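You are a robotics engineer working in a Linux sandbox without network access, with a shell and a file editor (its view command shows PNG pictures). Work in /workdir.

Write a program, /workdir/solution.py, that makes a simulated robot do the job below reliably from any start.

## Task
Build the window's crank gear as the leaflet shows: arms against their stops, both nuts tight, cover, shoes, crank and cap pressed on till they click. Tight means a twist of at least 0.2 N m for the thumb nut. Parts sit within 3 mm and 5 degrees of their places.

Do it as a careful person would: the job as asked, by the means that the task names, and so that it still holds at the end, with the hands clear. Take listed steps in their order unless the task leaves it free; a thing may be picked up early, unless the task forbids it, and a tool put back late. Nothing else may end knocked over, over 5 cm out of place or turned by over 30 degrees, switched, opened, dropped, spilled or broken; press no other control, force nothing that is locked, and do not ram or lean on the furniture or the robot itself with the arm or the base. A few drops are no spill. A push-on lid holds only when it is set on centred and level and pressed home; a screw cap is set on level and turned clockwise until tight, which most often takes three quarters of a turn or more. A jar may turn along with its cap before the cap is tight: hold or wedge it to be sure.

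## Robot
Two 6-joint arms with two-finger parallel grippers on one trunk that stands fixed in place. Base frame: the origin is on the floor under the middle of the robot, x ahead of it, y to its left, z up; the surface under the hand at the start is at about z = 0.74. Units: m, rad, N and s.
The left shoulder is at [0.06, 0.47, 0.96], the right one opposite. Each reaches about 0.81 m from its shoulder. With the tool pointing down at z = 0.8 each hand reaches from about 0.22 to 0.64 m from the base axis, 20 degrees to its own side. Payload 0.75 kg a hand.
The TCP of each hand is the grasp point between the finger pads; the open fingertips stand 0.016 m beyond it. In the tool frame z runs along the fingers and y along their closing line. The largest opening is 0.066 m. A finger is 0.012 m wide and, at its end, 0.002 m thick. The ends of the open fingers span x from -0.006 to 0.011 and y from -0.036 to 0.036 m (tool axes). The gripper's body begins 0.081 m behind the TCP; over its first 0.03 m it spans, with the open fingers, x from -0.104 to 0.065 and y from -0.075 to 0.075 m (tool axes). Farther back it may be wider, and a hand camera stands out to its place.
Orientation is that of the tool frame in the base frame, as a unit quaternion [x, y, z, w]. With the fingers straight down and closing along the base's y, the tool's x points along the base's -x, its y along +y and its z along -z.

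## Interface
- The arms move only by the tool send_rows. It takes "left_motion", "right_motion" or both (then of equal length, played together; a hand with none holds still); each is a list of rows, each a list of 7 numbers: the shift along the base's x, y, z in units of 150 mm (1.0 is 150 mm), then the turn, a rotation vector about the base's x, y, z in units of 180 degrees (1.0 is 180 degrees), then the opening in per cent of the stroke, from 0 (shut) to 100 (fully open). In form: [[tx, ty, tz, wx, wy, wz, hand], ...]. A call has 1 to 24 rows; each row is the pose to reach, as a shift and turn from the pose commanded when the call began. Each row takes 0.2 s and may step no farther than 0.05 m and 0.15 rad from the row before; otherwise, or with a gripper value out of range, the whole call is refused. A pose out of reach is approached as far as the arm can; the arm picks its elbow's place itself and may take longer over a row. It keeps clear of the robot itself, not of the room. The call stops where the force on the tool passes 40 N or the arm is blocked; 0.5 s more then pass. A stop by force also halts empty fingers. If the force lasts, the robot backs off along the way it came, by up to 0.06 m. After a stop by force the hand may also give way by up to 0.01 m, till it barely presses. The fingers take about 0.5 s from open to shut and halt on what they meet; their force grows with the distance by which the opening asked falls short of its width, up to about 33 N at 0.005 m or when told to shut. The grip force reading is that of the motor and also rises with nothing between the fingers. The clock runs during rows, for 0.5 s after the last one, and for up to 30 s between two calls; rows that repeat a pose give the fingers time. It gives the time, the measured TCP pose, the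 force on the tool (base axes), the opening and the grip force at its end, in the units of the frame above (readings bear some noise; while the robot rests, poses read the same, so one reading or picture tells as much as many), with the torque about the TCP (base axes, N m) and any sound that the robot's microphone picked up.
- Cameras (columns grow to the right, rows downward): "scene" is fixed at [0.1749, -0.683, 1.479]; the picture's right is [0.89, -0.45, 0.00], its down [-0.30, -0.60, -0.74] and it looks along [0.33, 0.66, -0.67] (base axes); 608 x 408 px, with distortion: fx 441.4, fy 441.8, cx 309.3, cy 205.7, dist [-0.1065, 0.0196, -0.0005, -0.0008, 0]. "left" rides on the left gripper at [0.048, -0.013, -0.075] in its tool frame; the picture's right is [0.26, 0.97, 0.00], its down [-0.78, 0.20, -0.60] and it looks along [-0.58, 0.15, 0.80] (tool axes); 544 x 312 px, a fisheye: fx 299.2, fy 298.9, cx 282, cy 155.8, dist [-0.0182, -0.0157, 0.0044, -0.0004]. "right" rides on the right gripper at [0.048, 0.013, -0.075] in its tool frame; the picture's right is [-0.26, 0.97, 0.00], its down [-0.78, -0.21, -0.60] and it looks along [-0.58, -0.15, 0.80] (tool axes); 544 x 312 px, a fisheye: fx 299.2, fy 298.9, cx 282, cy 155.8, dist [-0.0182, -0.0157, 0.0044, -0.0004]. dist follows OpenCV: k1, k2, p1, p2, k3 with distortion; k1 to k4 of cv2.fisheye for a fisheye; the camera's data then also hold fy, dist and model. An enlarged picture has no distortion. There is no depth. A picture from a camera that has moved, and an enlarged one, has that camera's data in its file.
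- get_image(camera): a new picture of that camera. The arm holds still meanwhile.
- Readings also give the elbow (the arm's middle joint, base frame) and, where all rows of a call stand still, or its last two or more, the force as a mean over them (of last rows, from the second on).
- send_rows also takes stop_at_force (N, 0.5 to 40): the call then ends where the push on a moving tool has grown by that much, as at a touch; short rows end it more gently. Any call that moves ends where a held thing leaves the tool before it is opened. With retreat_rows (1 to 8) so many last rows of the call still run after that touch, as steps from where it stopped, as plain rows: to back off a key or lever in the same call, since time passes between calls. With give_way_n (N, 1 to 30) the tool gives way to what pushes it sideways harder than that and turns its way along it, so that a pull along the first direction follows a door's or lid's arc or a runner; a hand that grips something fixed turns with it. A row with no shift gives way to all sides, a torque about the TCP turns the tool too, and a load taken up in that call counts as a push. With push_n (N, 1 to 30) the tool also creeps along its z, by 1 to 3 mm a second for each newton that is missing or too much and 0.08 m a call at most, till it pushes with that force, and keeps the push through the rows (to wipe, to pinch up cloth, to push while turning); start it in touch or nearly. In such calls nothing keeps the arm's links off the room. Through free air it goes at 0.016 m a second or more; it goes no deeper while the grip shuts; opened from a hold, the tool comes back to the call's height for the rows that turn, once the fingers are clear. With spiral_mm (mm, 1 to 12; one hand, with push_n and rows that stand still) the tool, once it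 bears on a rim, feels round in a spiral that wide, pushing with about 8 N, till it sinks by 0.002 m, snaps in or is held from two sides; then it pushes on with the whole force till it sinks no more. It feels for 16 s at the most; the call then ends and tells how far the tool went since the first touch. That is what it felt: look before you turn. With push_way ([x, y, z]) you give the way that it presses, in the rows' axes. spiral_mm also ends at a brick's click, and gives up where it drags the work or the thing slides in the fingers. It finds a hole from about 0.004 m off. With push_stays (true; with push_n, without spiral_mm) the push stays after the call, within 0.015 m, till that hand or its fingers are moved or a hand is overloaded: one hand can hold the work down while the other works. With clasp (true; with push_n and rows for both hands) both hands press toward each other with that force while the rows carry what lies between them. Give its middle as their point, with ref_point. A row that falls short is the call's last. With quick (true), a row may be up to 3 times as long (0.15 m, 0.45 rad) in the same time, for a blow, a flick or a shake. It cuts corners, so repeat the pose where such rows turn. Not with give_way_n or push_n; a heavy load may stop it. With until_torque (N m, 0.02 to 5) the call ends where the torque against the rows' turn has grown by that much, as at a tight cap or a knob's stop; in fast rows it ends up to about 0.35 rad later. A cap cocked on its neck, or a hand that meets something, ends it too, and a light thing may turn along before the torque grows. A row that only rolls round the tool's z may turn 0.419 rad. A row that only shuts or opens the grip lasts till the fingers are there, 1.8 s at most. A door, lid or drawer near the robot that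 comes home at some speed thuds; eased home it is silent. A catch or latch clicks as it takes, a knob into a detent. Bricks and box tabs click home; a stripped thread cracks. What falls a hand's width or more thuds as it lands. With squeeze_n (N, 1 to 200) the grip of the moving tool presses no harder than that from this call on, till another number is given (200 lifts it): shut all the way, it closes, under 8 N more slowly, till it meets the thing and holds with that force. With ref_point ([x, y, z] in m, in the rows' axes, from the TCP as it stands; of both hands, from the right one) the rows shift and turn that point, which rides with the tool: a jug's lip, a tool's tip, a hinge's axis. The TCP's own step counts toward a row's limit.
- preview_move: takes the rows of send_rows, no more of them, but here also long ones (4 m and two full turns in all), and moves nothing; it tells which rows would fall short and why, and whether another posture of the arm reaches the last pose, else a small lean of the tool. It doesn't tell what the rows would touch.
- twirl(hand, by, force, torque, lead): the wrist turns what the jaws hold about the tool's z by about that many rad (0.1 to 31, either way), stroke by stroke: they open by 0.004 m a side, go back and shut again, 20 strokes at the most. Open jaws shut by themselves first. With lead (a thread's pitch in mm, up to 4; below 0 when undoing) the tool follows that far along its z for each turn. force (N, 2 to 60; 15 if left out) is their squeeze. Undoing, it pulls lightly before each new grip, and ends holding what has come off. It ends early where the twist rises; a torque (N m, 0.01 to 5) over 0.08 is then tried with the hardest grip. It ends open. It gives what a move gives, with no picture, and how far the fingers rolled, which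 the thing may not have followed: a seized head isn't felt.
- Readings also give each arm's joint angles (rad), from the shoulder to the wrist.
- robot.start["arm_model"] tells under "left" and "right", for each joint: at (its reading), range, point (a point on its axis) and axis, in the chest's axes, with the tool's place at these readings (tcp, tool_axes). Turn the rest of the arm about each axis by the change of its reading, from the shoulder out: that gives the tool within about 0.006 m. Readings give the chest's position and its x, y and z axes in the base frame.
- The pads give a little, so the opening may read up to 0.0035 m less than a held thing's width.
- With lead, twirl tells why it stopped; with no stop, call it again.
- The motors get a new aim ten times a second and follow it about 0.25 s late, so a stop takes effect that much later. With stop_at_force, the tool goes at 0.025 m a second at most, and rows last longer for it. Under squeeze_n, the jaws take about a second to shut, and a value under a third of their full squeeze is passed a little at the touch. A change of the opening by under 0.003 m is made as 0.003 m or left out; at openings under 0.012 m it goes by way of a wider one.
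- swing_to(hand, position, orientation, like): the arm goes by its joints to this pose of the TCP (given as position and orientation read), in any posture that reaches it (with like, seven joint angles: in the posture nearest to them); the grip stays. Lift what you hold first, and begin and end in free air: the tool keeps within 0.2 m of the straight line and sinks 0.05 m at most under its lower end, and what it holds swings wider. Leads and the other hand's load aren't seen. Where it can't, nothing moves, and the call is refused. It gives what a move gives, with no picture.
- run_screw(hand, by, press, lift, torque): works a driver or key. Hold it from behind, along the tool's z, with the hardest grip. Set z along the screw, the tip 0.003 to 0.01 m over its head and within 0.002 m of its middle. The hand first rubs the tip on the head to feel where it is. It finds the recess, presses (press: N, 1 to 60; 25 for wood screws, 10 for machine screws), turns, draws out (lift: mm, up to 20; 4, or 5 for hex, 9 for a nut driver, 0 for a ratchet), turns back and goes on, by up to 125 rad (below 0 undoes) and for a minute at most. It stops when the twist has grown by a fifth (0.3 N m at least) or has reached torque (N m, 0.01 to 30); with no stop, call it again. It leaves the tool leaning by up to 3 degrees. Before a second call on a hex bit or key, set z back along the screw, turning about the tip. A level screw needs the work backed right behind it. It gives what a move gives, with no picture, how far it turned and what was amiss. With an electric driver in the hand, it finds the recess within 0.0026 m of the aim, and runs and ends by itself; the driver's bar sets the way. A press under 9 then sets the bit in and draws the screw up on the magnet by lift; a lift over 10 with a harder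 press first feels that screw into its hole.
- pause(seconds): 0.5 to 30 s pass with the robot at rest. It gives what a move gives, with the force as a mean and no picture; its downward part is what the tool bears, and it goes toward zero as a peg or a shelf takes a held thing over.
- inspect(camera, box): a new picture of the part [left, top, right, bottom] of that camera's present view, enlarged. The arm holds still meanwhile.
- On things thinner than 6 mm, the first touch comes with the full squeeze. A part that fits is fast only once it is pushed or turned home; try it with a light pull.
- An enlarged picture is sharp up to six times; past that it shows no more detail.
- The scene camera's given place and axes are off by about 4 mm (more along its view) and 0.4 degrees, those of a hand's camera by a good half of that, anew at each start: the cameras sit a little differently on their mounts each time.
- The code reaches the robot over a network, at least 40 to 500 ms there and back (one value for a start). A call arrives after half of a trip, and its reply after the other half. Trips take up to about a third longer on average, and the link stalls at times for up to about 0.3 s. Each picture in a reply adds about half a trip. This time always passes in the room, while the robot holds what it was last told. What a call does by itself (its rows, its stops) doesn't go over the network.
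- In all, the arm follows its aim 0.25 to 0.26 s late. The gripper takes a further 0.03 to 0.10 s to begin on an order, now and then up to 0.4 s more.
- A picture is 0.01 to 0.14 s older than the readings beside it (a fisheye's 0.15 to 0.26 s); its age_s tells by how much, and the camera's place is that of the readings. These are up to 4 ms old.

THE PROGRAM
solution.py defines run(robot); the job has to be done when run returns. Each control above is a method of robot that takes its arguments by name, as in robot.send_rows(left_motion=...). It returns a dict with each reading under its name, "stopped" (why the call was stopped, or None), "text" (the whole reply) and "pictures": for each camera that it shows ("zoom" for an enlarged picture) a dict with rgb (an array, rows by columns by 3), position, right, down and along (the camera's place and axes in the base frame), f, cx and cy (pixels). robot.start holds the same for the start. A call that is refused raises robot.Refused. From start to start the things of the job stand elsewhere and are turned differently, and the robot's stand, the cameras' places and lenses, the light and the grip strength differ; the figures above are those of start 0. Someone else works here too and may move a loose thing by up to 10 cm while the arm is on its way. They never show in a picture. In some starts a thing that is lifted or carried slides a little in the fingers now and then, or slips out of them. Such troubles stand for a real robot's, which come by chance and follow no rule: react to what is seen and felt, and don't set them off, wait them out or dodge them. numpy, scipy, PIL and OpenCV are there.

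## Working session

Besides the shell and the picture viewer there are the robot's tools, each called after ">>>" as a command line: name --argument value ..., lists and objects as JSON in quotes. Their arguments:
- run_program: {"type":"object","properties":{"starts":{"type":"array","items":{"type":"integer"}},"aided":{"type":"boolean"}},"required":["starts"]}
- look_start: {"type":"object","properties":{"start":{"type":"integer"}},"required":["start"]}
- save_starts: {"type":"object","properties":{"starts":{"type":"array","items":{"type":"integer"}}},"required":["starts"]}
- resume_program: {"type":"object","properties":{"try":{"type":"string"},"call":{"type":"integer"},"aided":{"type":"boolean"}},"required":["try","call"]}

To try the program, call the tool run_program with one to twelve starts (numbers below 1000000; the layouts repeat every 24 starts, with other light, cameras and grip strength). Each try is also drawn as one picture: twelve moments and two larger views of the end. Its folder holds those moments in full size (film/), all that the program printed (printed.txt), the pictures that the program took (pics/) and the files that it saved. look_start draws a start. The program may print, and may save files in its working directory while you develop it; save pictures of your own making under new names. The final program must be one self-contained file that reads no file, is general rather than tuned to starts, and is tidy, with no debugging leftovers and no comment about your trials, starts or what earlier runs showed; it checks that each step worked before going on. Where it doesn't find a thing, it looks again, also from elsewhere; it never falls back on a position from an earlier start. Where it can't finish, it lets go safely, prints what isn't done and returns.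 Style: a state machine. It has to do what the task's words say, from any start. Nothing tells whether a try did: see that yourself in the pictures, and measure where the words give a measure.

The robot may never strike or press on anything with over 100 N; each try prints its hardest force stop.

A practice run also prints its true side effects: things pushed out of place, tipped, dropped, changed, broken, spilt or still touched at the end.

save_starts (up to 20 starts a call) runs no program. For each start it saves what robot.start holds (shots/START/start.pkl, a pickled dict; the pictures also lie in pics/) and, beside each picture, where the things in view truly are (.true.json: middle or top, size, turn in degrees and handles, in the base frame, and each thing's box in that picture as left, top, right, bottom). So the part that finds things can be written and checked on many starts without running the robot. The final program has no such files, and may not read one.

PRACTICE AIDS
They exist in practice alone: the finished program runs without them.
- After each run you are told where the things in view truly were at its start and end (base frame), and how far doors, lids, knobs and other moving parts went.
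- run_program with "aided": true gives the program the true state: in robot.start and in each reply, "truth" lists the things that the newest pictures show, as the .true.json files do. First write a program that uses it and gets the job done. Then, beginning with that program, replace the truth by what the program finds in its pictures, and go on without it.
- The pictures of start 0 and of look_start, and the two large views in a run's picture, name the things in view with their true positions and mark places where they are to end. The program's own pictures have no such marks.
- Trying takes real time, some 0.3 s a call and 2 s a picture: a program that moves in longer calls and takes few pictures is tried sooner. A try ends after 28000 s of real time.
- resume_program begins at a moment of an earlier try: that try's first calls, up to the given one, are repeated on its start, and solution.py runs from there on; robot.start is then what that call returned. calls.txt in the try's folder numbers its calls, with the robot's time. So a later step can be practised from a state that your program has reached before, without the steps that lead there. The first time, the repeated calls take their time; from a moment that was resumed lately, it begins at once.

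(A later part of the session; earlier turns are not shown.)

```bash
cd /workdir && cat src/a_head.py src/b_solids.py src/c_shapes.py
```

```text
"""Builds the window crank gear of the leaflet with two arms."""
import collections
import contextlib
import functools
import itertools

import cv2
import numpy as np
from scipy.linalg import block_diag
from scipy.sparse.csgraph import dijkstra
from scipy.spatial import ConvexHull
from scipy.spatial.transform import Rotation

MM = 1e-3
TABLE = 0.74
MAT = 0.7 * MM                          # so much of a thing's foot is hidden in the mat
UP = np.array([0.0, 0.0, 1.0])


# ---------------------------------------------------------------- frames

def rot_x(a):
    c, s = np.cos(a), np.sin(a)
    return np.array([[1, 0, 0], [0, c, -s], [0, s, c]])


def rot_y(a):
    c, s = np.cos(a), np.sin(a)
    return np.array([[c, 0, s], [0, 1, 0], [-s, 0, c]])


def rot_z(a):
    c, s = np.cos(a), np.sin(a)
    return np.array([[c, -s, 0], [s, c, 0], [0, 0, 1]])


def rot(vector):
    return cv2.Rodrigues(np.asarray(vector, float))[0]


def rotvec(matrix):
    return Rotation.from_matrix(matrix).as_rotvec()


def frame(place=(0, 0, 0), axes=None):
    T = np.eye(4)
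    T[:3, 3] = place
    if axes is not None:
        T[:3, :3] = axes
    return T


def inverse(T):
    return frame(-T[:3, :3].T @ T[:3, 3], T[:3, :3].T)


def carry(T, points):
    return np.asarray(points, float) @ T[:3, :3].T + T[:3, 3]


def nudged(T, twist):
    """T shifted by twist[:3] and turned about its own origin by twist[3:], in its parent's axes."""
    return frame(T[:3, 3] + twist[:3], rot(twist[3:]) @ T[:3, :3])


def gap(A, B):
    """The twist that takes B to A."""
    return np.r_[A[:3, 3] - B[:3, 3], rotvec(A[:3, :3] @ B[:3, :3].T)]


def raised(T, height):
    return frame(T[:3, 3] + UP * height, T[:3, :3])


def about(point, turn):
    """The frame that turns things by a rotation vector about a point."""
    return frame(point, rot(turn)) @ frame(-point)


def yaw_of(T):
    return np.arctan2(T[1, 0], T[0, 0])


def wrap(angle, period=2 * np.pi):
    return (angle + period / 2) % period - period / 2


def norm(v):
    return np.linalg.norm(v, axis=-1)


def unit(v):
    return v / (norm(v)[..., None] + 1e-12)


# ---------------------------------------------------------------- solids

SPACING = 1.37 * MM


def spread(length, least=1):
    count = max(least, int(length / SPACING + 0.5))
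    return (np.arange(count) + 0.5) / count


def circle_edge(x, y, z, radius):
    a = 2 * np.pi * spread(2 * np.pi * radius, 16)
    c, s, zero = np.cos(a), np.sin(a), 0 * a
    return np.c_[x + radius * c, y + radius * s, z + zero], np.c_[-s, c, zero]


def line_edge(a, b):
    a, b = np.asarray(a, float), np.asarray(b, float)
    t = spread(norm(b - a))[:, None]
    return a + t * (b - a), unit(b - a) + 0 * t


def corner_angles(outline):
    d = unit(np.roll(outline, -1, 0) - outline)
    return np.arccos(np.clip((d * np.roll(d, 1, 0)).sum(1), -1, 1))


class Profile:
    """Signed distance to a flat outline with round holes, kept as a grid."""

    def __init__(self, outline, holes=()):
        self.outline, self.holes, self.grid = outline, holes, None

    def draw(self):
        self.low = self.outline.min(0) - 6 * MM
        span = self.outline.max(0) + 6 * MM - self.low
        self.cell = max(0.1 * MM, np.sqrt(span.prod() / 3e5))
        mask = np.zeros((span / self.cell).astype(int)[::-1] + 1, np.uint8)
        cv2.fillPoly(mask, [np.round((self.outline - self.low) / self.cell * 16).astype(np.int32)], 1, shift=4)
        for x, y, r in self.holes:
            centre = np.round((np.array([x, y]) - self.low) / self.cell * 16).astype(int)
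            cv2.circle(mask, tuple(map(int, centre)), int(r / self.cell * 16), 0, -1, shift=4)
        outside, inside = (cv2.distanceTransform(m, cv2.DIST_L2, 5) for m in (1 - mask, mask))
        self.grid = (outside - np.maximum(inside - 1, 0)) * self.cell

    def distance(self, u, v):
        if self.grid is None:
            self.draw()
        i, j = (v - self.low[1]) / self.cell, (u - self.low[0]) / self.cell
        ci, cj = np.clip(i, 0, self.grid.shape[0] - 1), np.clip(j, 0, self.grid.shape[1] - 1)
        return self.grid[(ci + 0.5).astype(int), (cj + 0.5).astype(int)] + np.hypot(i - ci, j - cj) * self.cell


class Prism:
    """An anticlockwise outline (mm) with round holes, drawn out along z and chamfered at the top."""

    def __init__(self, outline, z0, z1, holes=(), chamfer=0):
        self.outline, self.chamfer = np.array(outline, float) * MM, chamfer * MM
        self.z0, self.z1, self.holes = z0 * MM, z1 * MM, np.array(holes, float).reshape(-1, 3) * MM
        self.low, self.high = np.r_[self.outline.min(0), self.z0], np.r_[self.outline.max(0), self.z1]
        self.profile = Profile(self.outline, self.holes)
        edges = []
        for a, b, bend in zip(self.outline, np.roll(self.outline, -1, 0), corner_angles(self.outline)):
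            edges += [line_edge([*a, z], [*b, z]) for z in (self.z0, self.z1 - self.chamfer)]
            if chamfer:
                along = self.chamfer * unit(b - a)
                inward = np.array([-along[1], along[0]])
                edges.append(line_edge([*(a + inward + along), self.z1], [*(b + inward - along), self.z1]))
            if bend > 1.2 and z1 - z0 > 3:
                edges.append(line_edge([*a, self.z0], [*a, self.z1 - self.chamfer]))
        edges += [circle_edge(x, y, z, r) for x, y, r in self.holes for z in (self.z0, self.z1)]
        self.creases = [np.vstack(e) for e in zip(*edges)]

    def distance(self, X):
        a = self.profile.distance(X[..., 0], X[..., 1])
        b = np.maximum(self.z0 - X[..., 2], X[..., 2] - self.z1)
        square = np.minimum(np.maximum(a, b), 0) + np.hypot(np.maximum(a, 0), np.maximum(b, 0))
        return np.maximum(square, (a + X[..., 2] - self.z1 + self.chamfer) / np.sqrt(2))

    def edges(self, eye):
        return self.creases


class Lathe:
    """A section of (radius, z) corners (mm), turned about an upright axis."""

    def __init__(self, section, x=0, y=0):
        self.section, self.centre = np.array(section, float) * MM, np.array([x, y, 0]) * MM
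        r, z = self.section.T
        self.low = self.centre + [-r.max(), -r.max(), z.min()]
        self.high = self.centre + [r.max(), r.max(), z.max()]
        self.profile = Profile(np.c_[np.where(r > 0, r, -r.max()), z])
        edges = [circle_edge(*self.centre[:2], b, a)
                 for a, b, bend in zip(r, z, corner_angles(self.section)) if a > 0 and bend > 0.6]
        self.creases = [np.vstack(e) for e in zip(*edges)]

    def distance(self, X):
        return self.profile.distance(np.hypot(X[..., 0] - self.centre[0], X[..., 1] - self.centre[1]), X[..., 2])

    def edges(self, eye):
        """Creases, and the lines along which the walls turn away from the eye."""
        edges, eye = [self.creases], eye - self.centre
        away, bearing = np.hypot(*eye[:2]), np.arctan2(eye[1], eye[0])
        for (r0, z0), (r1, z1) in zip(self.section[:-1], self.section[1:]):
            if z1 - z0 > 0.9 * MM:
                cosine = (r0 + (r1 - r0) / (z1 - z0) * (eye[2] - z0)) / (away + 1e-9)
                for side in (1, -1) if abs(cosine) < 0.95 else ():
                    a = bearing + side * np.arccos(cosine)
                    out = np.array([np.cos(a), np.sin(a), 0])
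                    edges.append(line_edge(self.centre + r0 * out + z0 * UP, self.centre + r1 * out + z1 * UP))
        return [np.vstack(e) for e in zip(*edges)]


class Hull:
    """A convex body that hides things but is not itself looked for."""

    def __init__(self, corners):
        corners = np.array(corners, float)
        self.planes, self.low, self.high = ConvexHull(corners).equations, corners.min(0), corners.max(0)

    def distance(self, X):
        return (X @ self.planes[:, :3].T + self.planes[:, 3]).max(-1)


class Wire:
    """Straight edges (mm) that hide nothing."""

    def __init__(self, lines):
        lines = np.array(lines, float) * MM
        self.low, self.high = lines.min((0, 1)), lines.max((0, 1))
        self.creases = [np.vstack(e) for e in zip(*(line_edge(a, b) for a, b in lines))]

    def distance(self, X):
        return np.ones(X.shape[:-1])

    def edges(self, eye):
        return self.creases


class Shape:
    def __init__(self, *solids):
        self.solids = solids
        self.low, self.high = np.min([s.low for s in solids], 0), np.max([s.high for s in solids], 0)
        self.middle = (self.low + self.high) / 2
        self.radius = norm(self.high - self.middle)

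    def distance(self, X):
        return np.min([s.distance(X) for s in self.solids], 0)

    def cloud(self):
        """Points that fill the shape."""
        ticks = [a + (b - a) * spread((b - a) * 0.8, 2) for a, b in zip(self.low, self.high)]
        grid = np.stack(np.meshgrid(*ticks), -1).reshape(-1, 3)
        return grid[self.distance(grid) < 0]

    def sample(self):
        """Some points along its creases and within it."""
        return np.vstack([thinned(np.vstack([solid.creases[0] for solid in self.solids]), 260), thinned(self.cloud, 100)])

    def edges(self, eye):
        return [np.vstack(e) for e in zip(*(s.edges(eye) for s in self.solids))]

    def hides(self, X, eye):
        """Which of the points X this shape hides from the eye, all in its own frame."""
        way = eye - X
        way[np.abs(way) < 1e-9] = 1e-9
        hidden = np.zeros(len(X), bool)
        for solid in self.solids:
            a, b = (solid.low - X) / way, (solid.high - X) / way
            near, far = np.maximum(np.minimum(a, b).max(1), 0), np.minimum(np.maximum(a, b).min(1), 1)
            hit = np.flatnonzero((far >= near) & ~hidden)
            if len(hit):
                t = near[hit, None] + (far - near)[hit, None] * np.linspace(0, 1, 20) ** 1.5
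                hidden[hit] = solid.distance(X[hit, None] + t[..., None] * way[hit, None]).min(1) < -0.12 * MM
        return hidden


def box(x0, x1, y0, y1):
    return [(x0, y0), (x1, y0), (x1, y1), (x0, y1)]


def chamfered(*corners):
    """A section from corners (radius, z) and (radius, z, chamfer)."""
    section, points = [], np.array([corner[:2] for corner in corners], float)
    for corner, point, *sides in zip(corners, points, np.roll(points, 1, 0), np.roll(points, -1, 0)):
        section += [point + corner[2] * unit(side - point) for side in sides] if corner[2:] else [point]
    return section


def rod(radius, z0, z1, *chamfer):
    return chamfered((0, z0), (radius, z0), (radius, z1, *chamfer), (0, z1))


def tooth(angle, flank):
    """The outline of a gear tooth whose flank is given as (radius, half width) corners."""
    corners = [(r, -w, 0) for r, w in flank] + [(r, w, 0) for r, w in flank[::-1]]
    return [tuple(c[:2]) for c in np.array(corners) @ rot_z(np.radians(angle)).T]


def arc(radius, first, last, count):
    return [(radius * np.cos(a), radius * np.sin(a)) for a in np.radians(np.linspace(first, last, count))]


def thinned(points, most):
    return points[np.linspace(0, len(points) - 1, min(most, len(points))).astype(int)]


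# ---------------------------------------------------------------- the kit (mm, each thing's foot at z = 0)

PIVOT, POST, BORE, STOP = (24.4, 14), (66, -24), (-20.8, -22.7), (122, 2.2)
ARM_PIN, STOPPED = 110.1, 12.5           # the pin at the end of a toothed arm, and its y with the arm at its stop
PLATE_TOP, KNOB = 22, 60.3


def jig_shape():
    solids = [Prism(box(-150, 150, -49.1, 50.7), 0, 12),
              Prism(box(-81.8, 81.8, -42, 43.8), 12, PLATE_TOP, [(*BORE, 8.7)])]
    for s in (1, -1):
        solids += [Lathe(rod(3.95, PLATE_TOP, 45.5, 0.8), s * PIVOT[0], PIVOT[1]),
                   Lathe(rod(7.95, PLATE_TOP, 41.2), s * POST[0], POST[1]),
                   Lathe(rod(3.9, 41.2, 58, 0.8), s * POST[0], POST[1]),
                   Prism(box(*sorted([s * 118.1, s * 147.9]), -5.9, 35.7), 12, 23.5),
                   Lathe(rod(2.9, 23.5, 32.9, 0.6), s * STOP[0], STOP[1]),
                   Lathe(rod(4.05, 12, 12.8), s * 125.1, -29.5)]
    return Shape(*solids)


def arm_shape():
    teeth = [tooth(185.65 + 22.5 * k, [(20.2, 2.25), (24, 1.75), (26.3, 0.78)]) for k in range(-5, 5)]
    edge = [(17, -10.2), (114.5, -7), (118, -5.5), (119.5, -2)]
    return Shape(Prism(sum(teeth, []) + arc(20.3, 290, 420, 14), 0, 8, [(0, 0, 8)]),
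                 Prism(edge + [(x, -y) for x, y in edge[::-1]], 0, 4.1),
                 Prism(box(18.3, 85.1, -4, 4), 4.1, 9.2, (), 1.1), Lathe(rod(2.8, 4.1, 13.3, 0.6), ARM_PIN, 0))


def spindle_shape():
    teeth = [tooth(45 * k, [(8.3, 1.55), (12, 1.9), (14.5, 0.7)]) for k in range(8)]
    return Shape(Lathe([(0, 0), (3, 0), (4, 1), (4, 11.3), (0, 11.3)]), Prism(sum(teeth, []), 11.3, 19),
                 Lathe(rod(4.95, 19, 72, 1)))


def plate_shape():
    holes = [(s * x, y, 4.5) for x, y in (PIVOT, POST) for s in (1, -1)] + [(*BORE, 8.25)]
    return Shape(Prism(box(-84.1, 84.1, -41.1, 23.1), 0, 4.8, holes), Prism(box(2.5, 39.4, -21.5, -15.3), 4.8, 16.7))


def crank_shape():
    return Shape(Lathe(rod(12.1, 0, 14.2)), Lathe(rod(4, 14.2, 21, 0.7)),
                 Prism([(9, -7), (66.7, -5.1), (66.7, 5.1), (9, 7)], 0.4, 7.6),
                 Lathe([(0, 7.6), (3.85, 7.6), (4.15, 11.3), (8.5, 23.6), (7.8, 26.8), (5.7, 29.5), (0, 30.5)], KNOB, 0))


def turned(*corners):
    return Shape(Lathe(chamfered(*corners)))


class Kind:
    """A sort of part. It looks the same again after a turn by its period (0: after any turn).

    Its rests are the ways in which it can lie: upright first, then tipped by (pitch, roll, spin) in degrees."""

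    def __init__(self, name, shape, colour, count=1, period=0.0, tipped=()):
        self.name, self.shape, self.colour, self.count, self.period = name, shape, np.array(colour), count, period
        ways = Rotation.from_euler("YXZ", [(0, 0, 0), *tipped], degrees=True).as_matrix()
        self.rests = [frame(-UP * (shape.sample @ axes[2]).min(), axes) for axes in ways]
        self.turns = np.array([frame(axes=rot_z(a)) for a in np.arange(0, WHOLE - 1e-3, period or WHOLE / 48)])

    def period_at(self, pose):
        """The turn about the upright after which it looks the same at this pose."""
        return self.period if abs(pose[2, 2]) > 0.95 else WHOLE


WHOLE = 2 * np.pi
SIDEWAYS, HEADLONG = (90, 0, 0), (180, 0, 0)
JIG = Kind("jig", jig_shape(), (150, 130, 110), period=WHOLE)
BEARING = Kind("bearing", turned((4.4, 0), (8, 0, 0.5), (8, 12, 0.45), (4.4, 12, 0.9)), (85, 50, 24), tipped=[SIDEWAYS])
BUSHING = Kind("bushing", turned((4.45, 0), (10.8, 0), (10.8, 2), (7.5, 2), (7.5, 17.5, 0.4), (4.45, 17.5)),
               (135, 132, 118), 2, tipped=[(102, 0, 0), HEADLONG])
LEVER = Kind("toothed arm", arm_shape(), (120, 120, 120), 2, WHOLE)
RING = Kind("spacer ring", turned((8.1, 0), (13, 0, 0.45), (13, 8, 0.45), (8.1, 8, 0.4)), (45, 45, 45), 2,
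            tipped=[SIDEWAYS])
SPINDLE = Kind("spindle", spindle_shape(), (62, 64, 58), period=WHOLE / 8, tipped=[(99.5, 0, 22.5)])
PLATE = Kind("top plate", plate_shape(), (145, 146, 146), period=WHOLE)
NUT = Kind("thumb nut", turned((4.5, 0), (8, 0), (8, 4.2), (12.45, 4.2), (12.45, 14), (4.5, 14)), (140, 108, 32), 2,
           tipped=[SIDEWAYS, HEADLONG])
COLLAR = Kind("collar", turned((5.4, 0), (7.75, 0, 0.9), (7.75, 5.3), (11.85, 5.3), (11.85, 13.9), (5.4, 13.9)),
              (135, 54, 45), tipped=[SIDEWAYS, HEADLONG])
SHOE = Kind("shoe", turned((0, 9.5), (3.3, 9.5), (3.3, 0), (9, 0), (9, 13, 1), (0, 13)), (59, 97, 143), 2,
            tipped=[SIDEWAYS, HEADLONG])
COVER = Kind("cover", Shape(Prism(box(-83.9, 83.9, -40.9, 18.1), 0, 24, [(*BORE, 6.3)])), (180, 184, 180), period=WHOLE)
CRANK = Kind("crank", crank_shape(), (140, 143, 140), period=WHOLE, tipped=[(5.3, 85.5, 0), (5.3, -85.5, 0)])
CAP = Kind("cap", turned((0, 8), (4.5, 8), (4.5, 0), (11, 0), (11, 9.9), (6.5, 11.7), (0, 12.5)), (88, 90, 98),
           tipped=[SIDEWAYS, HEADLONG])
KINDS = [COVER, PLATE, LEVER, CRANK, SPINDLE, NUT, COLLAR, RING, CAP, BUSHING, SHOE, BEARING]
SNAPS = (COVER, SHOE, CRANK, CAP)
BOARD = Shape(Wire([[(-210.5, 0, 2), (210.5, 0, 2)], *([(x, 0, 2), (x, 125, 218.5)] for x in (-210.5, 210.5))]))


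def finger_shape(opening):
    """Both fingers and their carriage in the tool's frame."""
    corners = np.array([(-1.6, -0.4, 16.5), (10.6, -0.4, 16.5), (-1.6, 2.5, 16.5), (10.6, 2.5, 16.5), (-28, 6.8, -56),
                        (33, 6.8, -56), (-25, 22, -42), (30, 22, -42), (-30, 22, -76), (33, 22, -76)]) * MM
    return Shape(*(Hull((corners + [0, opening / 2, 0]) * [1, s, 1]) for s in (1, -1)))


def finger_edges(opening):
    """The edges of the fingers' inner faces that the hand's camera sees against the table."""
    y = 496.5 * opening - 0.1
    return Shape(Wire([[(x0, s * (y + y0), z0), (x1, s * (y + y1), z1)] for s in (1, -1) for x0, y0, z0, x1, y1, z1
                       in [(-1.63, 0.15, 14.5, -15.93, 4.18, -25), (-0.1, 0, 16, 4.5, 0, 16)]]))


@functools.cache
def hand_points(opening):
    """Points on the fingers and on the body of the hand, in the tool's frame."""
    points = []
    for z in (16.5, 14, 11, 7, 2, -4, -11, -19, -28, -38, -48, -58):
        back, front, thick = (np.interp(z, [-56, -42, 2.5, 16.5], sizes)
                              for sizes in ([-28, -23, -6.3, -1.4], [33, 28, 11.5, 10.3], [22, 22, 3.4, 2.3]))
        for x, y, side in itertools.product(np.linspace(back, front, 3 + int((front - back) / 8)), (0, thick), (1, -1)):
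            points.append((x, side * (opening / 2 / MM + y), z))
    for low, high in [((-22, -78, -100), (22, 78, -76)), ((37, -24, -102), (65, 24, -75)), ((-132, -26, -150), (-68, 26, -92))]:
        grid = np.stack(np.meshgrid(*(np.linspace(a, b, 2 + int((b - a) / 11)) for a, b in zip(low, high))), -1)
        points += [p for p in grid.reshape(-1, 3) if p[2] == high[2] or p[0] in (low[0], high[0])]
    return np.array(points) * MM


HAND_CORNERS = hand_points(0.066)[ConvexHull(hand_points(0.066)).vertices]
FINGER_POINTS = int((hand_points(0)[:, 2] > -0.06).sum())
```

```bash
cd /workdir && cat src/d_camera.py src/e_fit.py src/g_survey.py
```

```text
# ---------------------------------------------------------------- pictures

class View:
    """One picture with its lens; pose is the camera's frame (right, down, along) in the base frame."""

    def __init__(self, picture):
        self.rgb = np.ascontiguousarray(picture["rgb"])
        u, _, v = np.linalg.svd(np.array([picture[k] for k in ("right", "down", "along")], float).T)
        self.pose = frame(picture["position"], u @ v)
        self.focal = np.array([picture["f"], picture.get("fy", picture["f"])])
        self.centre = np.array([picture["cx"], picture["cy"]])
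        self.model, self.dist = picture.get("model"), picture.get("dist")
        self.size = np.array(self.rgb.shape[1::-1])
        self.tones = cv2.GaussianBlur(self.rgb.astype(np.float32), (0, 0), 0.6)
        self.gain = 8 / np.sqrt(cv2.GaussianBlur(self.tones.mean(2), (0, 0), 4) + 12)
        self.blockers = []

    def pixels(self, X):
        """Pixels of points given in the camera's frame."""
        k = self.dist
        if self.model == "fisheye":
            r = np.hypot(X[..., 0], X[..., 1]) + 1e-12
            t = np.minimum(np.arctan2(r, X[..., 2]), 1.5)
            s = t * t
            flat = X[..., :2] * (t * (1 + s * (k[0] + s * (k[1] + s * (k[2] + s * k[3])))) / r)[..., None]
        else:
            flat = X[..., :2] / np.maximum(X[..., 2:], 1e-4)
            if self.model is not None:
                x, y = flat[..., 0], flat[..., 1]
                s = np.minimum(x * x + y * y, 1.5)
                gain = 1 + s * (k[0] + s * (k[1] + s * k[4]))
                flat = np.stack([x * gain + 2 * k[2] * x * y + k[3] * (s + 2 * x * x),
                                 y * gain + 2 * k[3] * x * y + k[2] * (s + 2 * y * y)], -1)
        return flat * self.focal + self.centre

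    def project(self, X):
        return self.pixels(carry(inverse(self.pose), X))

    def scale_at(self, point):
        """Pixels per metre at a point."""
        return self.focal[0] / norm(point - self.pose[:3, 3])

    def shows(self, pixels, border=3):
        return ((pixels > border) & (pixels < self.size - 1 - border)).all(-1)

    def hidden(self, X, bodies):
        """Which base-frame points lie behind one of the (shape, pose) bodies or the hand's own fingers."""
        hidden, eye = np.zeros(len(X), bool), self.pose[:3, 3]
        way = unit(X - eye)
        for shape, pose in [*bodies, *((s, self.pose @ T) for s, T in self.blockers)]:
            middle = carry(pose, shape.middle) - eye
            near = np.flatnonzero((norm(np.cross(way, middle)) < shape.radius) & ~hidden)
            if len(near):
                back = inverse(pose)
                hidden[near] = shape.hides(carry(back, X[near]), carry(back, eye))
        return hidden

    def outline(self, shape, pose, others=(), most=500):
        """The shape's visible edge points and their tangents, in its own frame."""
        P, T = shape.edges(carry(inverse(pose), self.pose[:3, 3]))
        X = carry(pose, P)
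        if X[:, 2].min() < TABLE + 0.006:
            X[:, 2] = np.maximum(X[:, 2], X[:, 2].min() + MAT)
        P = carry(inverse(pose), X)
        keep = np.flatnonzero(self.shows(self.project(X)))
        keep = keep[~self.hidden(X[keep], [(shape, pose), *others])]
        if len(keep) > most:
            keep = keep[np.linspace(0, len(keep) - 1, most).astype(int)]
        return P[keep], T[keep]

    def trace(self, seen, P, T):
        """Pixels and picture normals of edge points; seen is the shape's frame in the camera's."""
        pixels = self.pixels(carry(seen, P))
        along = unit(self.pixels(carry(seen, P + 1e-4 * T)) - pixels)
        return pixels, np.stack([along[..., 1], -along[..., 0]], -1)

    def steps(self, pixels, normals, reach):
        """Colour steps along each normal: their offsets (px) and strengths, the four strongest."""
        s = np.arange(-reach - 1.5, reach + 1.6, 0.5)
        along = np.c_[-normals[:, 1], normals[:, 0]]
        strip = sum(sample(self.tones, (pixels + k * along)[:, None] + s[:, None] * normals[:, None])
                    for k in (-1, 0, 1)) / 3
        slope = norm(strip[:, 2:] - strip[:, :-2]) * sample(self.gain, pixels[:, None]) / np.sqrt(3)
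        a, b, c = slope[:, :-2], slope[:, 1:-1], slope[:, 2:]
        strength = np.where((b > a) & (b >= c), b, 0)
        offset = s[2:-2] + 0.25 * (a - c) / np.minimum(a - 2 * b + c, -1e-6)
        best = np.argsort(-strength * np.exp(-0.5 * (s[2:-2] / reach) ** 2), 1)[:, :4]
        return np.take_along_axis(offset, best, 1), np.take_along_axis(strength, best, 1)


def sample(image, pixels):
    pixels = np.asarray(pixels, np.float32)
    return cv2.remap(image, pixels[..., 0], pixels[..., 1], cv2.INTER_LINEAR, borderMode=cv2.BORDER_REPLICATE)


def match_steps(offsets, strengths, moved, width):
    """For edge points that have moved along their normals: what is left to go, and a weight."""
    rest = offsets - moved[:, None]
    faith = strengths ** 2 / (strengths ** 2 + 3.5 ** 2)
    fit = faith * np.exp(-0.5 * np.minimum(rest / width, 9) ** 2)
    best = np.argmax(fit * (strengths + 1e-3) ** 0.5, 1)[:, None]
    return np.take_along_axis(rest, best, 1)[:, 0], np.take_along_axis(fit, best, 1)[:, 0]


class Fit:
    """Where a shape was seen: pose, twist from the guess, its covariance, and the share of edges found."""

    def __init__(self, pose, twist, doubt, score, count):
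        self.pose, self.twist, self.doubt, self.score, self.count = pose, twist[:6], doubt[:6, :6], score, count
        self.evidence = count * (score - 0.35)
        self.swell = twist[6]  # dev


def spreads(*sigmas):
    return np.diag(np.square(sigmas))


def refine(views, shape, guess, doubt, others=(), pivot=None, widths=(4, 2.5, 1.6, 1.1, 1), twist=np.zeros(6)):
    """Moves the shape, by a twist about the pivot with this covariance, until its edges lie on the pictures'.

    The shape may also swell a little, so that its apparent size says little about its distance."""
    pivot = frame(carry(guess, shape.middle) if pivot is None else pivot)
    firmness, twist = np.linalg.inv(block_diag(doubt, (0.3 * MM / shape.radius) ** 2)), np.r_[twist, 0]
    for width in widths:
        moved = nudged(pivot, twist[:6])
        pose, found = moved @ inverse(pivot) @ guess, []
        for view in views:
            P, T = view.outline(shape, pose, others)
            if len(P) > 8:
                P = P + twist[6] * (P - shape.middle)
                X = carry(pose, P)
                pixels, normals = view.trace(inverse(view.pose) @ pose, P, T)
                G = (((view.project(X + 1e-5 * np.eye(3)[:, None]) - pixels) * normals).sum(-1) / 1e-5).T
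                slopes = np.c_[G, np.cross(X - moved[:3, 3], G), (G * (X - carry(pose, shape.middle))).sum(1)]
                found.append((slopes, *view.steps(pixels, normals, 2.5 * width)))
        if not found:
            return Fit(guess, np.zeros(7), doubt, 0, 0)
        A, offsets, strengths = (np.vstack(f) for f in zip(*found))
        step, trust = np.zeros(7), min(1, 80 * len(found) / len(A)) / (0.6 * width) ** 2
        for _ in range(4):
            rest, weight = match_steps(offsets, strengths, A @ step, width)
            H = A.T @ (A * weight[:, None]) * trust + firmness
            step += np.linalg.solve(H, A.T @ (rest * weight) * trust - firmness @ (twist + step))
        twist = twist + step
    score = weight.mean() - 0.004 * max(0, firmness[6, 6] * twist[6] ** 2 - 4)
    return Fit(nudged(pivot, twist[:6]) @ inverse(pivot) @ guess, twist, np.linalg.inv(H), score, len(A))


def grain_of(image, blur):
    """Which way the edges of a picture run: doubled angles as vectors, at most 1 long."""
    soft = cv2.GaussianBlur(image, (0, 0), blur)
    gx, gy = cv2.Sobel(soft, -1, 1, 0) / 8, cv2.Sobel(soft, -1, 0, 1) / 8
    a, b, c = (gx * gx).mean(2), (gx * gy).mean(2), (gy * gy).mean(2)
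    faint = (cv2.GaussianBlur(soft.mean(2), (0, 0), 4) + 12) * 0.08 / blur ** 1.5
    return np.dstack([a - c, 2 * b]) / (a + c + faint)[..., None]


def doubled(normals):
    return np.stack([normals[..., 0] ** 2 - normals[..., 1] ** 2, 2 * normals[..., 0] * normals[..., 1]], -1)


def hunt(view, shape, guess, doubt, others, pivot):
    """The twists about the pivot, out to three times the doubt, at which the shape's edges lie best on the picture's."""
    P, T = view.outline(shape, guess, others, 120)
    if len(P) < 12:
        return []
    X, root = carry(guess, P) - pivot, np.linalg.cholesky(doubt)
    pixels, normals = view.trace(inverse(view.pose) @ guess, P, T)
    moves = np.array([(view.project(pivot + X + 1e-3 * (t[:3] + np.cross(t[3:], X))) - pixels).ravel() for t in root.T])
    ways, sizes, _ = np.linalg.svd(moves * 1e3 / np.sqrt(len(P)), full_matrices=False)
    cell = 2.5
    while np.prod(2 * (3 * sizes / cell).astype(int) + 1) > 25000:
        cell *= 1.1
    ticks = [np.arange(-int(3 * s / cell), int(3 * s / cell) + 1) * cell / s for s in np.maximum(sizes, 1e-6)]
    grid = np.stack(np.meshgrid(*ticks), -1).reshape(-1, 6)
    grid = grid[norm(grid) < 3.3]
    twists = grid @ (root @ ways).T
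    pixels = view.project(pivot + twists[:, None, :3] + X @ Rotation.from_rotvec(-twists[:, 3:]).as_matrix())
    grain = sample(grain_of(view.tones, 0.5 * cell), pixels)
    score = ((grain * doubled(normals)).sum(-1) * view.shows(pixels)).mean(1) - 0.003 * norm(grid) ** 2
    best = []
    while len(best) < 4 and score.max() > 0:
        best.append(np.argmax(score))
        score[norm((grid - grid[best[-1]]) * sizes) < 2.1 * cell] = 0
    return [(twists[i], cell) for i in best]


def locate(views, shape, guess, doubt, others=(), pivot=None):
    """The best fit of the shape to the views within the doubt about its guessed pose."""
    pivot = carry(guess, shape.middle) if pivot is None else pivot
    fits = [refine(views, shape, guess, doubt, others, pivot, [*(w for w in (9, 6, 4, 2.5) if w < 1.5 * cell), 1.6, 1.1, 1], twist)
            for twist, cell in hunt(views[-1], shape, guess, doubt, others, pivot) or [(np.zeros(6), 3)]]
    return max(fits, key=lambda f: f.score - 0.002 * f.twist @ np.linalg.solve(doubt, f.twist))


def peaks(score, size):
    """Flat indices of the local maxima, best first."""
    score = score.astype(np.float32)
    tops = np.flatnonzero(score >= cv2.dilate(score, np.ones((size, size))))
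    return tops[np.argsort(-score.ravel()[tops])]


# ---------------------------------------------------------------- finding things on the table

BENCH = np.array([[0.2, -0.48], [0.8, 0.5]])


class Part:
    """A thing of the kit and where it was last seen; seat is set once it has been fitted."""

    def __init__(self, kind, pose, merit=0.0):
        self.kind, self.pose, self.merit, self.seat = kind, pose, merit, None

    @property
    def body(self):
        return self.kind.shape, self.pose

    @property
    def middle(self):
        return carry(self.pose, self.kind.shape.middle)

    @property
    def points(self):
        return carry(self.pose, self.kind.shape.sample)

    @property
    def rest(self):
        """The way of lying that is nearest to the part's pose."""
        ups = (self.pose @ self.kind.turns)[:, 2, :3]
        return max(self.kind.rests, key=lambda rest: (ups @ rest[2, :3]).max())

    @property
    def lookalikes(self):
        """The part's pose, and the one that is easily mistaken for it."""
        middle = self.kind.shape.middle
        if self.kind in (COVER, PLATE):
            return [self.pose, self.pose @ frame(middle * [2, 2, 0], rot_z(np.pi))]
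        if self.kind in (BUSHING, NUT, COLLAR, SHOE, CAP):
            return [self.pose, self.pose @ frame(2 * middle, rot_y(np.pi))]
        return [self.pose]

    def doubt(self, shift, turn):
        """The covariance of the part's pose; its height and tilt are known where it lies on the table."""
        rest = self.rest
        height = self.middle[2] - TABLE - carry(rest, self.kind.shape.middle)[2]
        lies = abs(height) < 0.003 and (self.pose[2, :3] @ self.kind.turns[:, :3, :3] @ rest[2, :3]).max() > 0.997
        turn = turn * (0.04 / min(0.04, self.kind.shape.radius)) if self.kind.period_at(self.pose) else 1e-4
        return level_doubt(shift, *((0.0013, 0.005) if lies else (0.003, 0.05)), turn)

    def overlaps(self, other):
        small, large = sorted((self, other), key=lambda part: part.kind.shape.radius)
        points = carry(inverse(large.pose) @ small.pose, thinned(small.kind.shape.cloud, 300))
        return (large.kind.shape.distance(points) < 0).mean() > 0.1


def level_doubt(shift, height, tilt, turn):
    return spreads(shift, shift, height, tilt, tilt, turn)


def colour_of(views, part):
    """The part's middle colour in the views that show it."""
    points = carry(part.pose, thinned(part.kind.shape.cloud, 400))
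    found = []
    for view in views:
        pixels = view.project(points)
        found.append(sample(view.tones, pixels[None])[0][view.shows(pixels) & ~view.hidden(points, ())])
    found = np.vstack(found)
    return np.median(found, 0) if len(found) > 40 else None


def colour_misfit(views, part):
    """How unlike its kind's colour the part shows, in units of what light and shade can do."""
    colour = colour_of(views, part)
    if colour is None:
        return np.inf
    ratio = np.log((colour + 12) / (part.kind.colour + 12))
    return np.hypot(norm(ratio - ratio.mean()) / 0.22, ratio.mean() / 0.45)


class Plan:
    """One level of the bench as seen from straight above, put together from views that share one eye."""

    CELL = 1 * MM

    def __init__(self, views, region, level=TABLE):
        self.views, self.low, self.level, self.eye = views, region[0], level, views[0].pose[:3, 3]
        x, y = (np.arange(a, b, self.CELL) for a, b in region.T)
        ground = np.stack([*np.meshgrid(x, y), np.full((len(y), len(x)), level)], -1)
        image, inside = np.zeros(ground.shape, np.float32), np.zeros(ground.shape[:2])
        for view in views:
            pixels = view.project(ground)
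            depth = np.minimum(pixels, view.size - 1 - pixels).min(-1)
            better = depth > inside
            image[better], inside[better] = sample(view.tones, pixels)[better], depth[better]
        shown = cv2.erode((inside > 0).astype(np.float32), np.ones((7, 7)))[..., None]
        self.grain = {1: grain_of(image, 1.0) * shown, 2: cv2.pyrDown(grain_of(image, 1.6) * shown)}

    def flat(self, X):
        """Where points show on the level."""
        return self.eye[:2] + (X - self.eye)[:, :2] * (self.eye[2] - self.level) / (self.eye[2] - X[:, 2:])

    def erase(self, part):
        """Takes out the edges that this part accounts for."""
        spots = (self.flat(carry(part.pose, part.kind.shape.cloud)) - self.low) / self.CELL
        for step, grain in self.grain.items():
            mask = np.zeros(grain.shape[:2], np.uint8)
            mask[tuple(np.clip((spots[:, ::-1] / step).round().astype(int), 0, np.array(mask.shape) - 1).T)] = 1
            grain[cv2.dilate(mask, np.ones((7 - 2 * step,) * 2)) > 0] = 0

    def stencil(self, shape, pose, cell):
        """The shape's edges as they would show in the plan, and the pixel of its origin."""
        eye = carry(inverse(pose), self.eye)
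        P, T = shape.edges(eye)
        keep = thinned(np.arange(len(P)), 700)
        keep = keep[~shape.hides(P[keep], eye)]
        a, b = self.flat(carry(pose, P[keep])), self.flat(carry(pose, P[keep] + 1e-4 * T[keep]))
        spots = np.round((a - pose[:2, 3]) / cell).astype(int)
        corner = np.minimum(spots.min(0), 0)
        stencil = np.zeros((*(np.maximum(spots.max(0), 0) - corner + 1)[::-1], 2), np.float32)
        stencil[tuple((spots - corner).T[::-1])] = -doubled(unit(b - a))
        return stencil / norm(stencil).sum(), -corner

    def candidates(self, kind, rest):
        """The places where the edges of this kind, lying this way, lie best on the plan's."""
        shape, period, found = kind.shape, kind.period_at(rest), []
        step = 2 if shape.radius > 0.042 else 1
        grain, cell = self.grain[step], step * self.CELL
        yaws = np.arange(0, period, min(0.26, 0.008 / shape.radius)) if period else [0]
        tile = min(170, 7 * (self.eye[2] - self.level) / carry(rest, shape.sample)[:, 2].max())
        cuts = [np.linspace(0, n, 1 + int(np.ceil(n / tile))).astype(int) for n in grain.shape[1::-1]]
        for (x0, x1), (y0, y1) in itertools.product(*(list(zip(c, c[1:])) for c in cuts)):
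            centre = np.r_[self.low + cell * np.array([x0 + x1, y0 + y1]) / 2, self.level]
            for yaw in yaws:
                lying = frame(axes=rot_z(yaw)) @ rest
                stencil, (u, v) = self.stencil(shape, frame(centre) @ lying, cell)
                size = x1 - x0 + stencil.shape[1] - 1, y1 - y0 + stencil.shape[0] - 1
                window = cv2.warpAffine(grain, np.float32([[1, 0, u - x0], [0, 1, v - y0]]), size, flags=cv2.INTER_NEAREST)
                score = cv2.matchTemplate(window, stencil, cv2.TM_CCORR)
                for i in peaks(score, 9)[:2 if period else 8]:
                    place = self.low + cell * np.array([x0 + i % (x1 - x0), y0 + i // (x1 - x0)])
                    found.append(Part(kind, frame([*place, self.level]) @ lying, score.flat[i]))
        return distinct(found, 80)


def distinct(parts, most):
    """The best of these parts, leaving out those that lie as a better one does."""
    kept = []
    for part in sorted(parts, key=lambda p: -p.merit):
        if not any(norm(part.pose[:3, 3] - k.pose[:3, 3]) < 0.008 and (part.pose[:3, :3] * k.pose[:3, :3]).sum() > 2.7
                   for k in kept):
            kept.append(part)
            if len(kept) == most:
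                break
    return kept


def judged(views, part, others=()):
    """A candidate fitted to the views that show it, with a merit from its edges and its colour; or None."""
    kind = part.kind
    views = [v for v in views if v.shows(v.project(part.middle), -0.5 * kind.shape.radius * v.scale_at(part.middle))]
    misfit = colour_misfit(views, part) if views else np.inf
    if misfit > 4:
        return None
    fit = refine(views, kind.shape, part.pose, part.doubt(0.004, 0.1), others, widths=(6, 4, 2.5, 1.6, 1.1, 1))
    return Part(kind, fit.pose, 0.3 * part.merit + 0.7 * fit.score - 0.03 * misfit ** 2)


def recognise(plan, kind, rests, lay=lambda part: [part], others=()):
    """The likeliest parts of a kind in the plan, best first; lay tells how a candidate could really lie."""
    found = []
    for rest in rests:
        laid = (part for candidate in plan.candidates(kind, rest) for part in lay(candidate))
        found += [judged(plan.views, part, others) for part in itertools.islice(laid, 25)]
    return distinct(filter(None, found), 6)
```

```bash
cd /workdir && cat src/f_arm.py
```

```text
# ---------------------------------------------------------------- the arms

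UPPER_ARM, FOREARM, HAND = np.array([0.05955, 0, 0.3]), 0.3, 0.2
LOWEST = np.array([-1.5, -1.2, 0.38, -1.9, 0.3, -2.9])
HIGHEST = np.array([1.5, 1.17, 2.55, 1.9, 2.12, 2.9])
DOWN = np.diag([-1.0, 1, -1])
STROKE = 0.066
TOE = np.array([6, 0, 15]) * MM         # where the line through the pads' contacts leaves the fingertips
SAG = np.array([0, -27, -10, 0, -6, 0]) * 1e-3          # rad by which a joint rests off its aim at full reach
SLACK = np.array([5, 13.5, 7.5, 3, 3, 3]) * 1e-3        # rad by which a moving joint trails its aim
STIFFNESS = np.array([43, 265, 227, 10, 37, 10])        # N m per rad
CRUISE = TABLE + 0.115
BODY_FRONT, BODY_TOP = 0.187, 0.94


def chain(q):
    """The tool's frame as seen from the shoulder, with the joints' axes and a point on each."""
    upper = rot_z(q[0]) @ rot_y(q[1])
    fore = upper @ rot_y(q[2])
    rolled = fore @ rot_z(q[3])
    tool = rolled @ rot_y(q[4]) @ rot_z(q[5])
    elbow = upper @ UPPER_ARM
    wrist = elbow + FOREARM * fore[:, 2]
    axes = np.array([UP, upper[:, 1], upper[:, 1], fore[:, 2], rolled[:, 1], tool[:, 2]])
    return frame(wrist + HAND * tool[:, 2], tool), axes, np.array([0 * UP, 0 * UP, elbow, wrist, wrist, wrist])


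def jacobian(q, point=None):
    tool, axes, points = chain(q)
    return np.r_[np.cross(axes, (tool[:3, 3] if point is None else point) - points).T, axes.T]


def unchain(T):
    """The joint angles for tool frames seen from the shoulder; the arm is stretched where they are too far."""
    x, y, z = np.moveaxis(T[..., :3, 3] - HAND * T[..., :3, 2], -1, 0)
    upper, crook = norm(UPPER_ARM), np.arctan2(UPPER_ARM[0], UPPER_ARM[2])
    bend = np.arccos(np.clip((x * x + y * y + z * z - upper ** 2 - FOREARM ** 2) / (2 * upper * FOREARM), -1, 1))
    waist = np.arctan2(y, x)
    pitch = np.arctan2(np.hypot(x, y), z) - np.arctan2(FOREARM * np.sin(bend), upper + FOREARM * np.cos(bend)) + bend
    M = Rotation.from_euler("ZY", np.stack([waist, pitch], -1).reshape(-1, 2)).as_matrix()
    M = np.swapaxes(M, 1, 2).reshape(T[..., :3, :3].shape) @ T[..., :3, :3]
    return np.stack([waist, pitch - bend - crook, bend + crook, np.arctan2(M[..., 1, 2], M[..., 0, 2]),
                     np.arccos(np.clip(M[..., 2, 2], -1, 1)), np.arctan2(M[..., 2, 1], -M[..., 2, 0])], -1)


def weight_on(q):
    """The arm's own weight on each joint, as a share of that at full reach."""
    tool, axes, points = chain(q)
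    arms = [(1.0, 0.6 * points[2], 2), (0.75, (points[2] + points[3]) / 2, 3), (0.85, points[3] + 0.07 * tool[:3, 2], 5)]
    torque = sum(mass * (np.cross(place - points, -UP) * axes).sum(1) * (np.arange(6) < n) for mass, place, n in arms)
    return torque / [1, 1.04, 0.4, 0.06, 0.06, 1]


def usable(q, beyond=0):
    return ((q >= LOWEST - 2.5 * beyond) & (q <= HIGHEST + beyond)).all(-1)


def heading_of(tool):
    return np.arctan2(-tool[0, 1], tool[1, 1])


def near_body(points):
    return ((points[..., 0] < BODY_FRONT) & (points[..., 2] < BODY_TOP)).any(-1)


def attitude(heading, lean):
    """Tool axes that close level and across the heading, with the fingers leaning along it."""
    return rot_z(heading) @ rot_y(-lean) @ DOWN


class Setback(Exception):
    """A step did not go as planned."""


class Arm:
    """One arm with its readings, its aim, and what the pictures have shown of its errors."""

    # joint offsets, bending under the arm's weight, the shoulder's place and the camera's place on the hand
    ERRORS = np.r_[0.015, 0.018, 0.018, 0.05, 0.04, 0.05, 0.008, 0.008, 0.008,
                   [0.006] * 3, [0.007] * 3, [0.003] * 3, [0.004] * 3]
    DRIFT = np.r_[[0.0006] * 3, [0.0016] * 3, [0] * 3, [0.0003] * 3, [0] * 9]

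    def __init__(self, robot, side):
        self.robot, self.side, self.outward = robot, side, 1 if side == "left" else -1
        self.signs = np.array([-1, 1, 1, -1, 1, -1]) if side == "left" else np.ones(6)
        start = robot.start
        self.shoulder = frame(np.round(np.add(start["chest position"], start["arm_model"][side]["point"][1]), 3))
        self.errors, self.doubt = np.zeros(len(self.ERRORS)), spreads(*self.ERRORS)
        self.aim, self.plan, self.lead, self.bias = None, None, np.zeros(6), np.zeros(6)
        self.opening, self.clicks = STROKE, 0
        self.load, self.girth = np.empty((0, 3)), -np.inf
        self.read(start)
        self.mount = inverse(self.shoulder @ chain(self.q)[0]) @ View(start["pictures"][side]).pose

    def call(self, control, **arguments):
        """Uses one of the robot's controls, and listens for a click meanwhile."""
        try:
            reply = getattr(self.robot, control)(**arguments)
        except self.robot.Refused as refusal:
            raise Setback(f"the {self.side} arm refuses: {refusal}") from refusal
        self.clicks += any(line.startswith("heard") and ("snap" in line or "click" in line)
                           for line in reply.get("text", "").splitlines())
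        return reply

    def read(self, reply):
        """Takes the joint angles from a reply, made finer by the tool's place."""
        def own(name):
            return np.array(reply[f"{self.side}_{name}"], float)

        q = np.delete(own("joint angles"), 2) * self.signs
        rest = own("position") - (self.shoulder @ chain(q)[0])[:3, 3]
        J = jacobian(q)[:3]
        self.q = q + J.T @ np.linalg.solve(J @ J.T + 0.01 * np.eye(3), rest)
        self.width, self.force, self.torque = own("gripper_width"), own("contact_force"), own("wrist_torque")

    def bends(self, q, errors):
        bends = errors[:6].copy()
        bends[[1, 2, 4]] += errors[6:9] * weight_on(q)[[1, 2, 4]]
        return bends

    def tool(self, q=None, errors=None):
        """Where the tool truly is at these joint readings."""
        q, errors = self.q if q is None else q, self.errors if errors is None else errors
        return nudged(self.shoulder, errors[9:15]) @ chain(q + self.bends(q, errors))[0]

    def eye(self, errors=None):
        """The hand camera's frame in the tool's."""
        return nudged(self.mount, (self.errors if errors is None else errors)[15:])

    def joints(self, tool):
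        """The joint readings at which the tool truly has this pose (or these poses)."""
        q = unchain(inverse(nudged(self.shoulder, self.errors[9:15])) @ tool)
        return q - (self.bends(q - self.errors[:6], self.errors) if q.ndim == 1 else self.errors[:6])

    def sight(self, view, shape, pose=None, others=()):
        """Learns the arm's errors from where a known shape shows: at a pose in the room, or else on the hand."""
        def seen(errors):
            anchor = self.tool(view.q) if pose is None else self.tool(view.q, errors)
            return gap(view.pose @ inverse(anchor @ self.eye(errors)) @ frame(pivot), frame(pivot))

        view.pose = self.tool(view.q) @ self.eye()
        pivot = view.pose[:3, 3]
        J = np.array([seen(self.errors + 1e-6 * e) for e in np.eye(len(self.errors))]).T / 1e-6
        doubt = self.doubt if pose is None else self.doubt + spreads(*self.DRIFT)
        prior = J @ doubt @ J.T + (spreads(*[4e-4] * 6) if pose is None else spreads(*[1e-5] * 6))
        fit = locate([view], shape, self.tool(view.q) if pose is None else pose, prior, others, pivot)
        if fit.score > 0.55 and fit.count > 25:
            gain = doubt @ J.T @ np.linalg.inv(prior)
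            self.errors = self.errors + gain @ fit.twist
            self.doubt = doubt + gain @ (fit.doubt - prior) @ gain.T
            view.pose = self.tool(view.q) @ self.eye()
            return fit
        return None

    def picture(self):
        view = View(self.call("get_image", camera=self.side)["pictures"][self.side])
        self.q = view.q = unchain(inverse(self.shoulder) @ view.pose @ inverse(self.mount))
        view.pose = self.tool() @ self.eye()
        view.blockers = [(finger_shape(self.width), inverse(self.eye()))]
        return view

    def wake(self):
        """Gives the arm an aim that is known."""
        aim = self.q + SAG * weight_on(self.q)
        tool = self.shoulder @ chain(aim)[0]
        self.aim, self.plan, self.lead, self.bias = aim, self.q, np.zeros(6), np.zeros(6)
        self.read(self.call("swing_to", hand=self.side, position=tool[:3, 3].tolist(),
                            orientation=Rotation.from_matrix(tool[:3, :3]).as_quat().tolist(),
                            like=np.insert(aim * self.signs, 2, 0).tolist()))

    def send(self, aims, opening=None):
        """Sets the fingers and then plays joint aims as rows. False where a stop ended them early."""
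        if opening not in (None, self.opening):
            self.opening, aims = float(opening), [self.aim, *aims]
        for first in range(0, len(aims), 24):
            before, batch = chain(self.aim)[0], aims[first:first + 24]
            rows = [[*(gap(chain(aim)[0], before) / np.repeat([0.15, np.pi], 3)).tolist(), 100 * (self.opening / STROKE)]
                    for aim in batch]
            reply = self.call("send_rows", **{f"{self.side}_motion": rows})
            self.read(reply)
            self.aim = np.array(batch[-1])
            stopped = reply["stopped"] or "out of reach" in reply["text"]
            if stopped:
                self.wake()
            if self.width < self.girth:
                raise Setback(f"what the {self.side} hand held has slipped out")
            if stopped:
                return False
        return True

    def follow(self, path, opening=None, stride=0.044, push=np.zeros(6)):
        """Goes through joint readings; each joint's aim leads by its sag, by its friction and by a wrench to exert."""
        aims = [self.aim, self.aim]
        for q in path:
            self.lead, self.plan = np.clip(self.lead + 10 * (q - self.plan), -SLACK, SLACK), q
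            aims.append(q + SAG * weight_on(q) + self.lead + self.bias)
        if push.any():
            aims[-1] = aims[-1] + jacobian(self.plan, carry(chain(self.plan)[0], TOE)).T @ push / STIFFNESS
        if not self.send(paced(aims, stride), opening):
            return False
        if np.abs(self.q - self.plan).max() > 0.25:
            self.wake()
            return False
        return True

    def grip(self, opening):
        return self.send([self.aim], opening)

    def line(self, start, goal):
        """Joint readings along the straight way between two poses of the tool, as far as it can be gone."""
        twist = gap(goal, start)
        count = 1 + int(max(norm(twist[:3]) / 0.003, norm(twist[3:]) / 0.03))
        path = (self.joints(nudged(start, twist * k / count)) for k in range(1, count + 1))
        return list(itertools.takewhile(lambda q: usable(q, 0.05), path))

    def glide(self, goal, **options):
        return self.follow(self.line(self.tool(self.plan), goal), **options)

    def extent(self, q):
        """Points on the hand and its load."""
        return carry(self.tool(q), np.vstack([hand_points(STROKE), self.load]))

    def lowest(self, q):
        return self.extent(q)[:, 2].min()

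    def travel(self, goal, opening=None, ground=None):
        """Goes straight up, over the ground's heights or else over everything, and straight down to these joint readings."""
        path = np.linspace(self.plan, goal, 2 + int(np.abs(goal - self.plan).max() / 0.04))
        tools = np.array([self.tool(q) for q in path])
        lifts = np.array([((ground(X) if ground else CRUISE) - X[:, 2]).max() for X in map(self.extent, path)])
        fixed = [0, -1] if ground else slice(None)
        lifts[fixed] = np.maximum(lifts[fixed], 0)
        along = np.r_[0, np.cumsum(norm(np.diff(tools[:, :2, 3], axis=0)))]
        heights = (tools[:, 2, 3] + lifts - np.abs(along[:, None] - along)).max(1)
        heights = np.minimum(np.maximum.accumulate(heights), np.maximum.accumulate(heights[::-1])[::-1])
        above = [raised(tool, height - tool[2, 3]) for tool, height in zip(tools, heights)]
        up, on = self.line(tools[0], above[0]), [*map(self.joints, above), *self.line(tools[-1], above[-1])[::-1], goal]
        legs = [(up, None), (on, opening)] if len(up) > 1 and opening not in (None, self.opening) else [(up + on, opening)]
        self.bias = np.zeros(6)
        for way, width in legs:
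            if not self.follow(np.clip(way, LOWEST - 0.1, HIGHEST + 0.05), width, 0.03 if ground else 0.044):
                raise Setback(f"the {self.side} arm was stopped on its way")

    def park(self):
        self.travel(np.array([1.4 * self.outward, -0.3, 1.95, 0, 1.3, 0]))

    def funnel(self, goal):
        """The way down to a pose, by height, on which every joint keeps turning one way and so lands evenly."""
        end = self.joints(goal)
        rates = (self.joints(raised(goal, 0.005)) - end) / 0.005
        rates += np.array([0, 0.5, -1, 0, 0.5, 0]) * max(0, rates[2] + 1.5)
        least = np.array([0.25, 0, 0, 0.7, 0.7, 0.7])
        choices = np.where(np.abs(rates) < least, least * list(itertools.product((1, -1), repeat=6)), rates)
        rates = choices[norm((choices - rates) @ jacobian(end).T * [1, 1, 0.3, 0.03, 0.03, 0.03]).argmin()]
        return lambda height: end + rates * height

    def land(self, goal, top=0.012):
        """Comes down the funnel to a pose, making up on the way for what the joints fall short."""
        way = self.funnel(goal)
        self.glide(self.tool(way(top + 0.004)), stride=0.012)
        for height, gain in ((0.6 * top, 0.6), (0.25 * top, 0.4), (0, 0)):
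            self.follow(np.linspace(self.plan, way(height), 6)[1:], stride=0.004)
            self.bias += gain * np.clip(self.plan - self.q, -0.012, 0.012)
        return gap(self.tool(), goal)

    def ease(self):
        """Stops pushing, wherever the arm has got to."""
        self.plan, self.lead, self.bias = self.q, np.zeros(6), np.zeros(6)
        self.follow([self.q])

    def press(self, tool, forces):
        """Pushes straight down under a pose of the tool, with one force after another, until something clicks."""
        aside, self.bias = np.zeros(3), np.zeros(6)
        for force in forces:
            if self.clicks:
                break
            miss = gap(tool, self.tool())[:3]
            aside = np.clip(aside + 0.5 * miss * [1, 1, 0], -0.004, 0.004)
            self.plan = self.joints(frame(aside - miss * UP) @ tool)
            went = self.follow([self.plan], stride=0.003, push=np.r_[-force * UP, 0, 0, 0])
            note("press", want=force, off=gap(self.tool(), tool), force=self.force, clicks=self.clicks)  # dev
            if not went or norm(gap(tool, self.tool())[:3] * [1, 1, 0.5]) > 0.006:
                break
        self.ease()


def paced(aims, stride):
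    """Rows along the joint aims that start and end gently and are at most a stride long."""
    corners = np.array(aims)
    dense = np.vstack([np.linspace(a, b, 2 + int(np.abs(b - a).max() / 0.1))[:-1] for a, b in zip(corners, corners[1:])]
                      + [corners[-1]])
    tools = [chain(q)[0] for q in dense]
    steps = np.array([gap(b, a) for a, b in zip(tools, tools[1:])])
    cost = np.max([norm(steps[:, :3]) / stride, norm(steps[:, 3:]) / min(0.14, 12 * stride),
                   np.abs(np.diff(dense, axis=0)).max(1) / 0.2], 0)
    along = np.r_[0, np.cumsum(cost + 1e-9)]
    speeds = np.r_[0.5, np.ones(int(np.ceil(max(0, along[-1] - 1.3)))), 0.6, 0.2]
    marks = np.r_[np.cumsum(speeds) / speeds.sum(), 1] * along[-1]
    return np.stack([np.interp(marks, along, dense[:, j]) for j in range(6)], 1)
```

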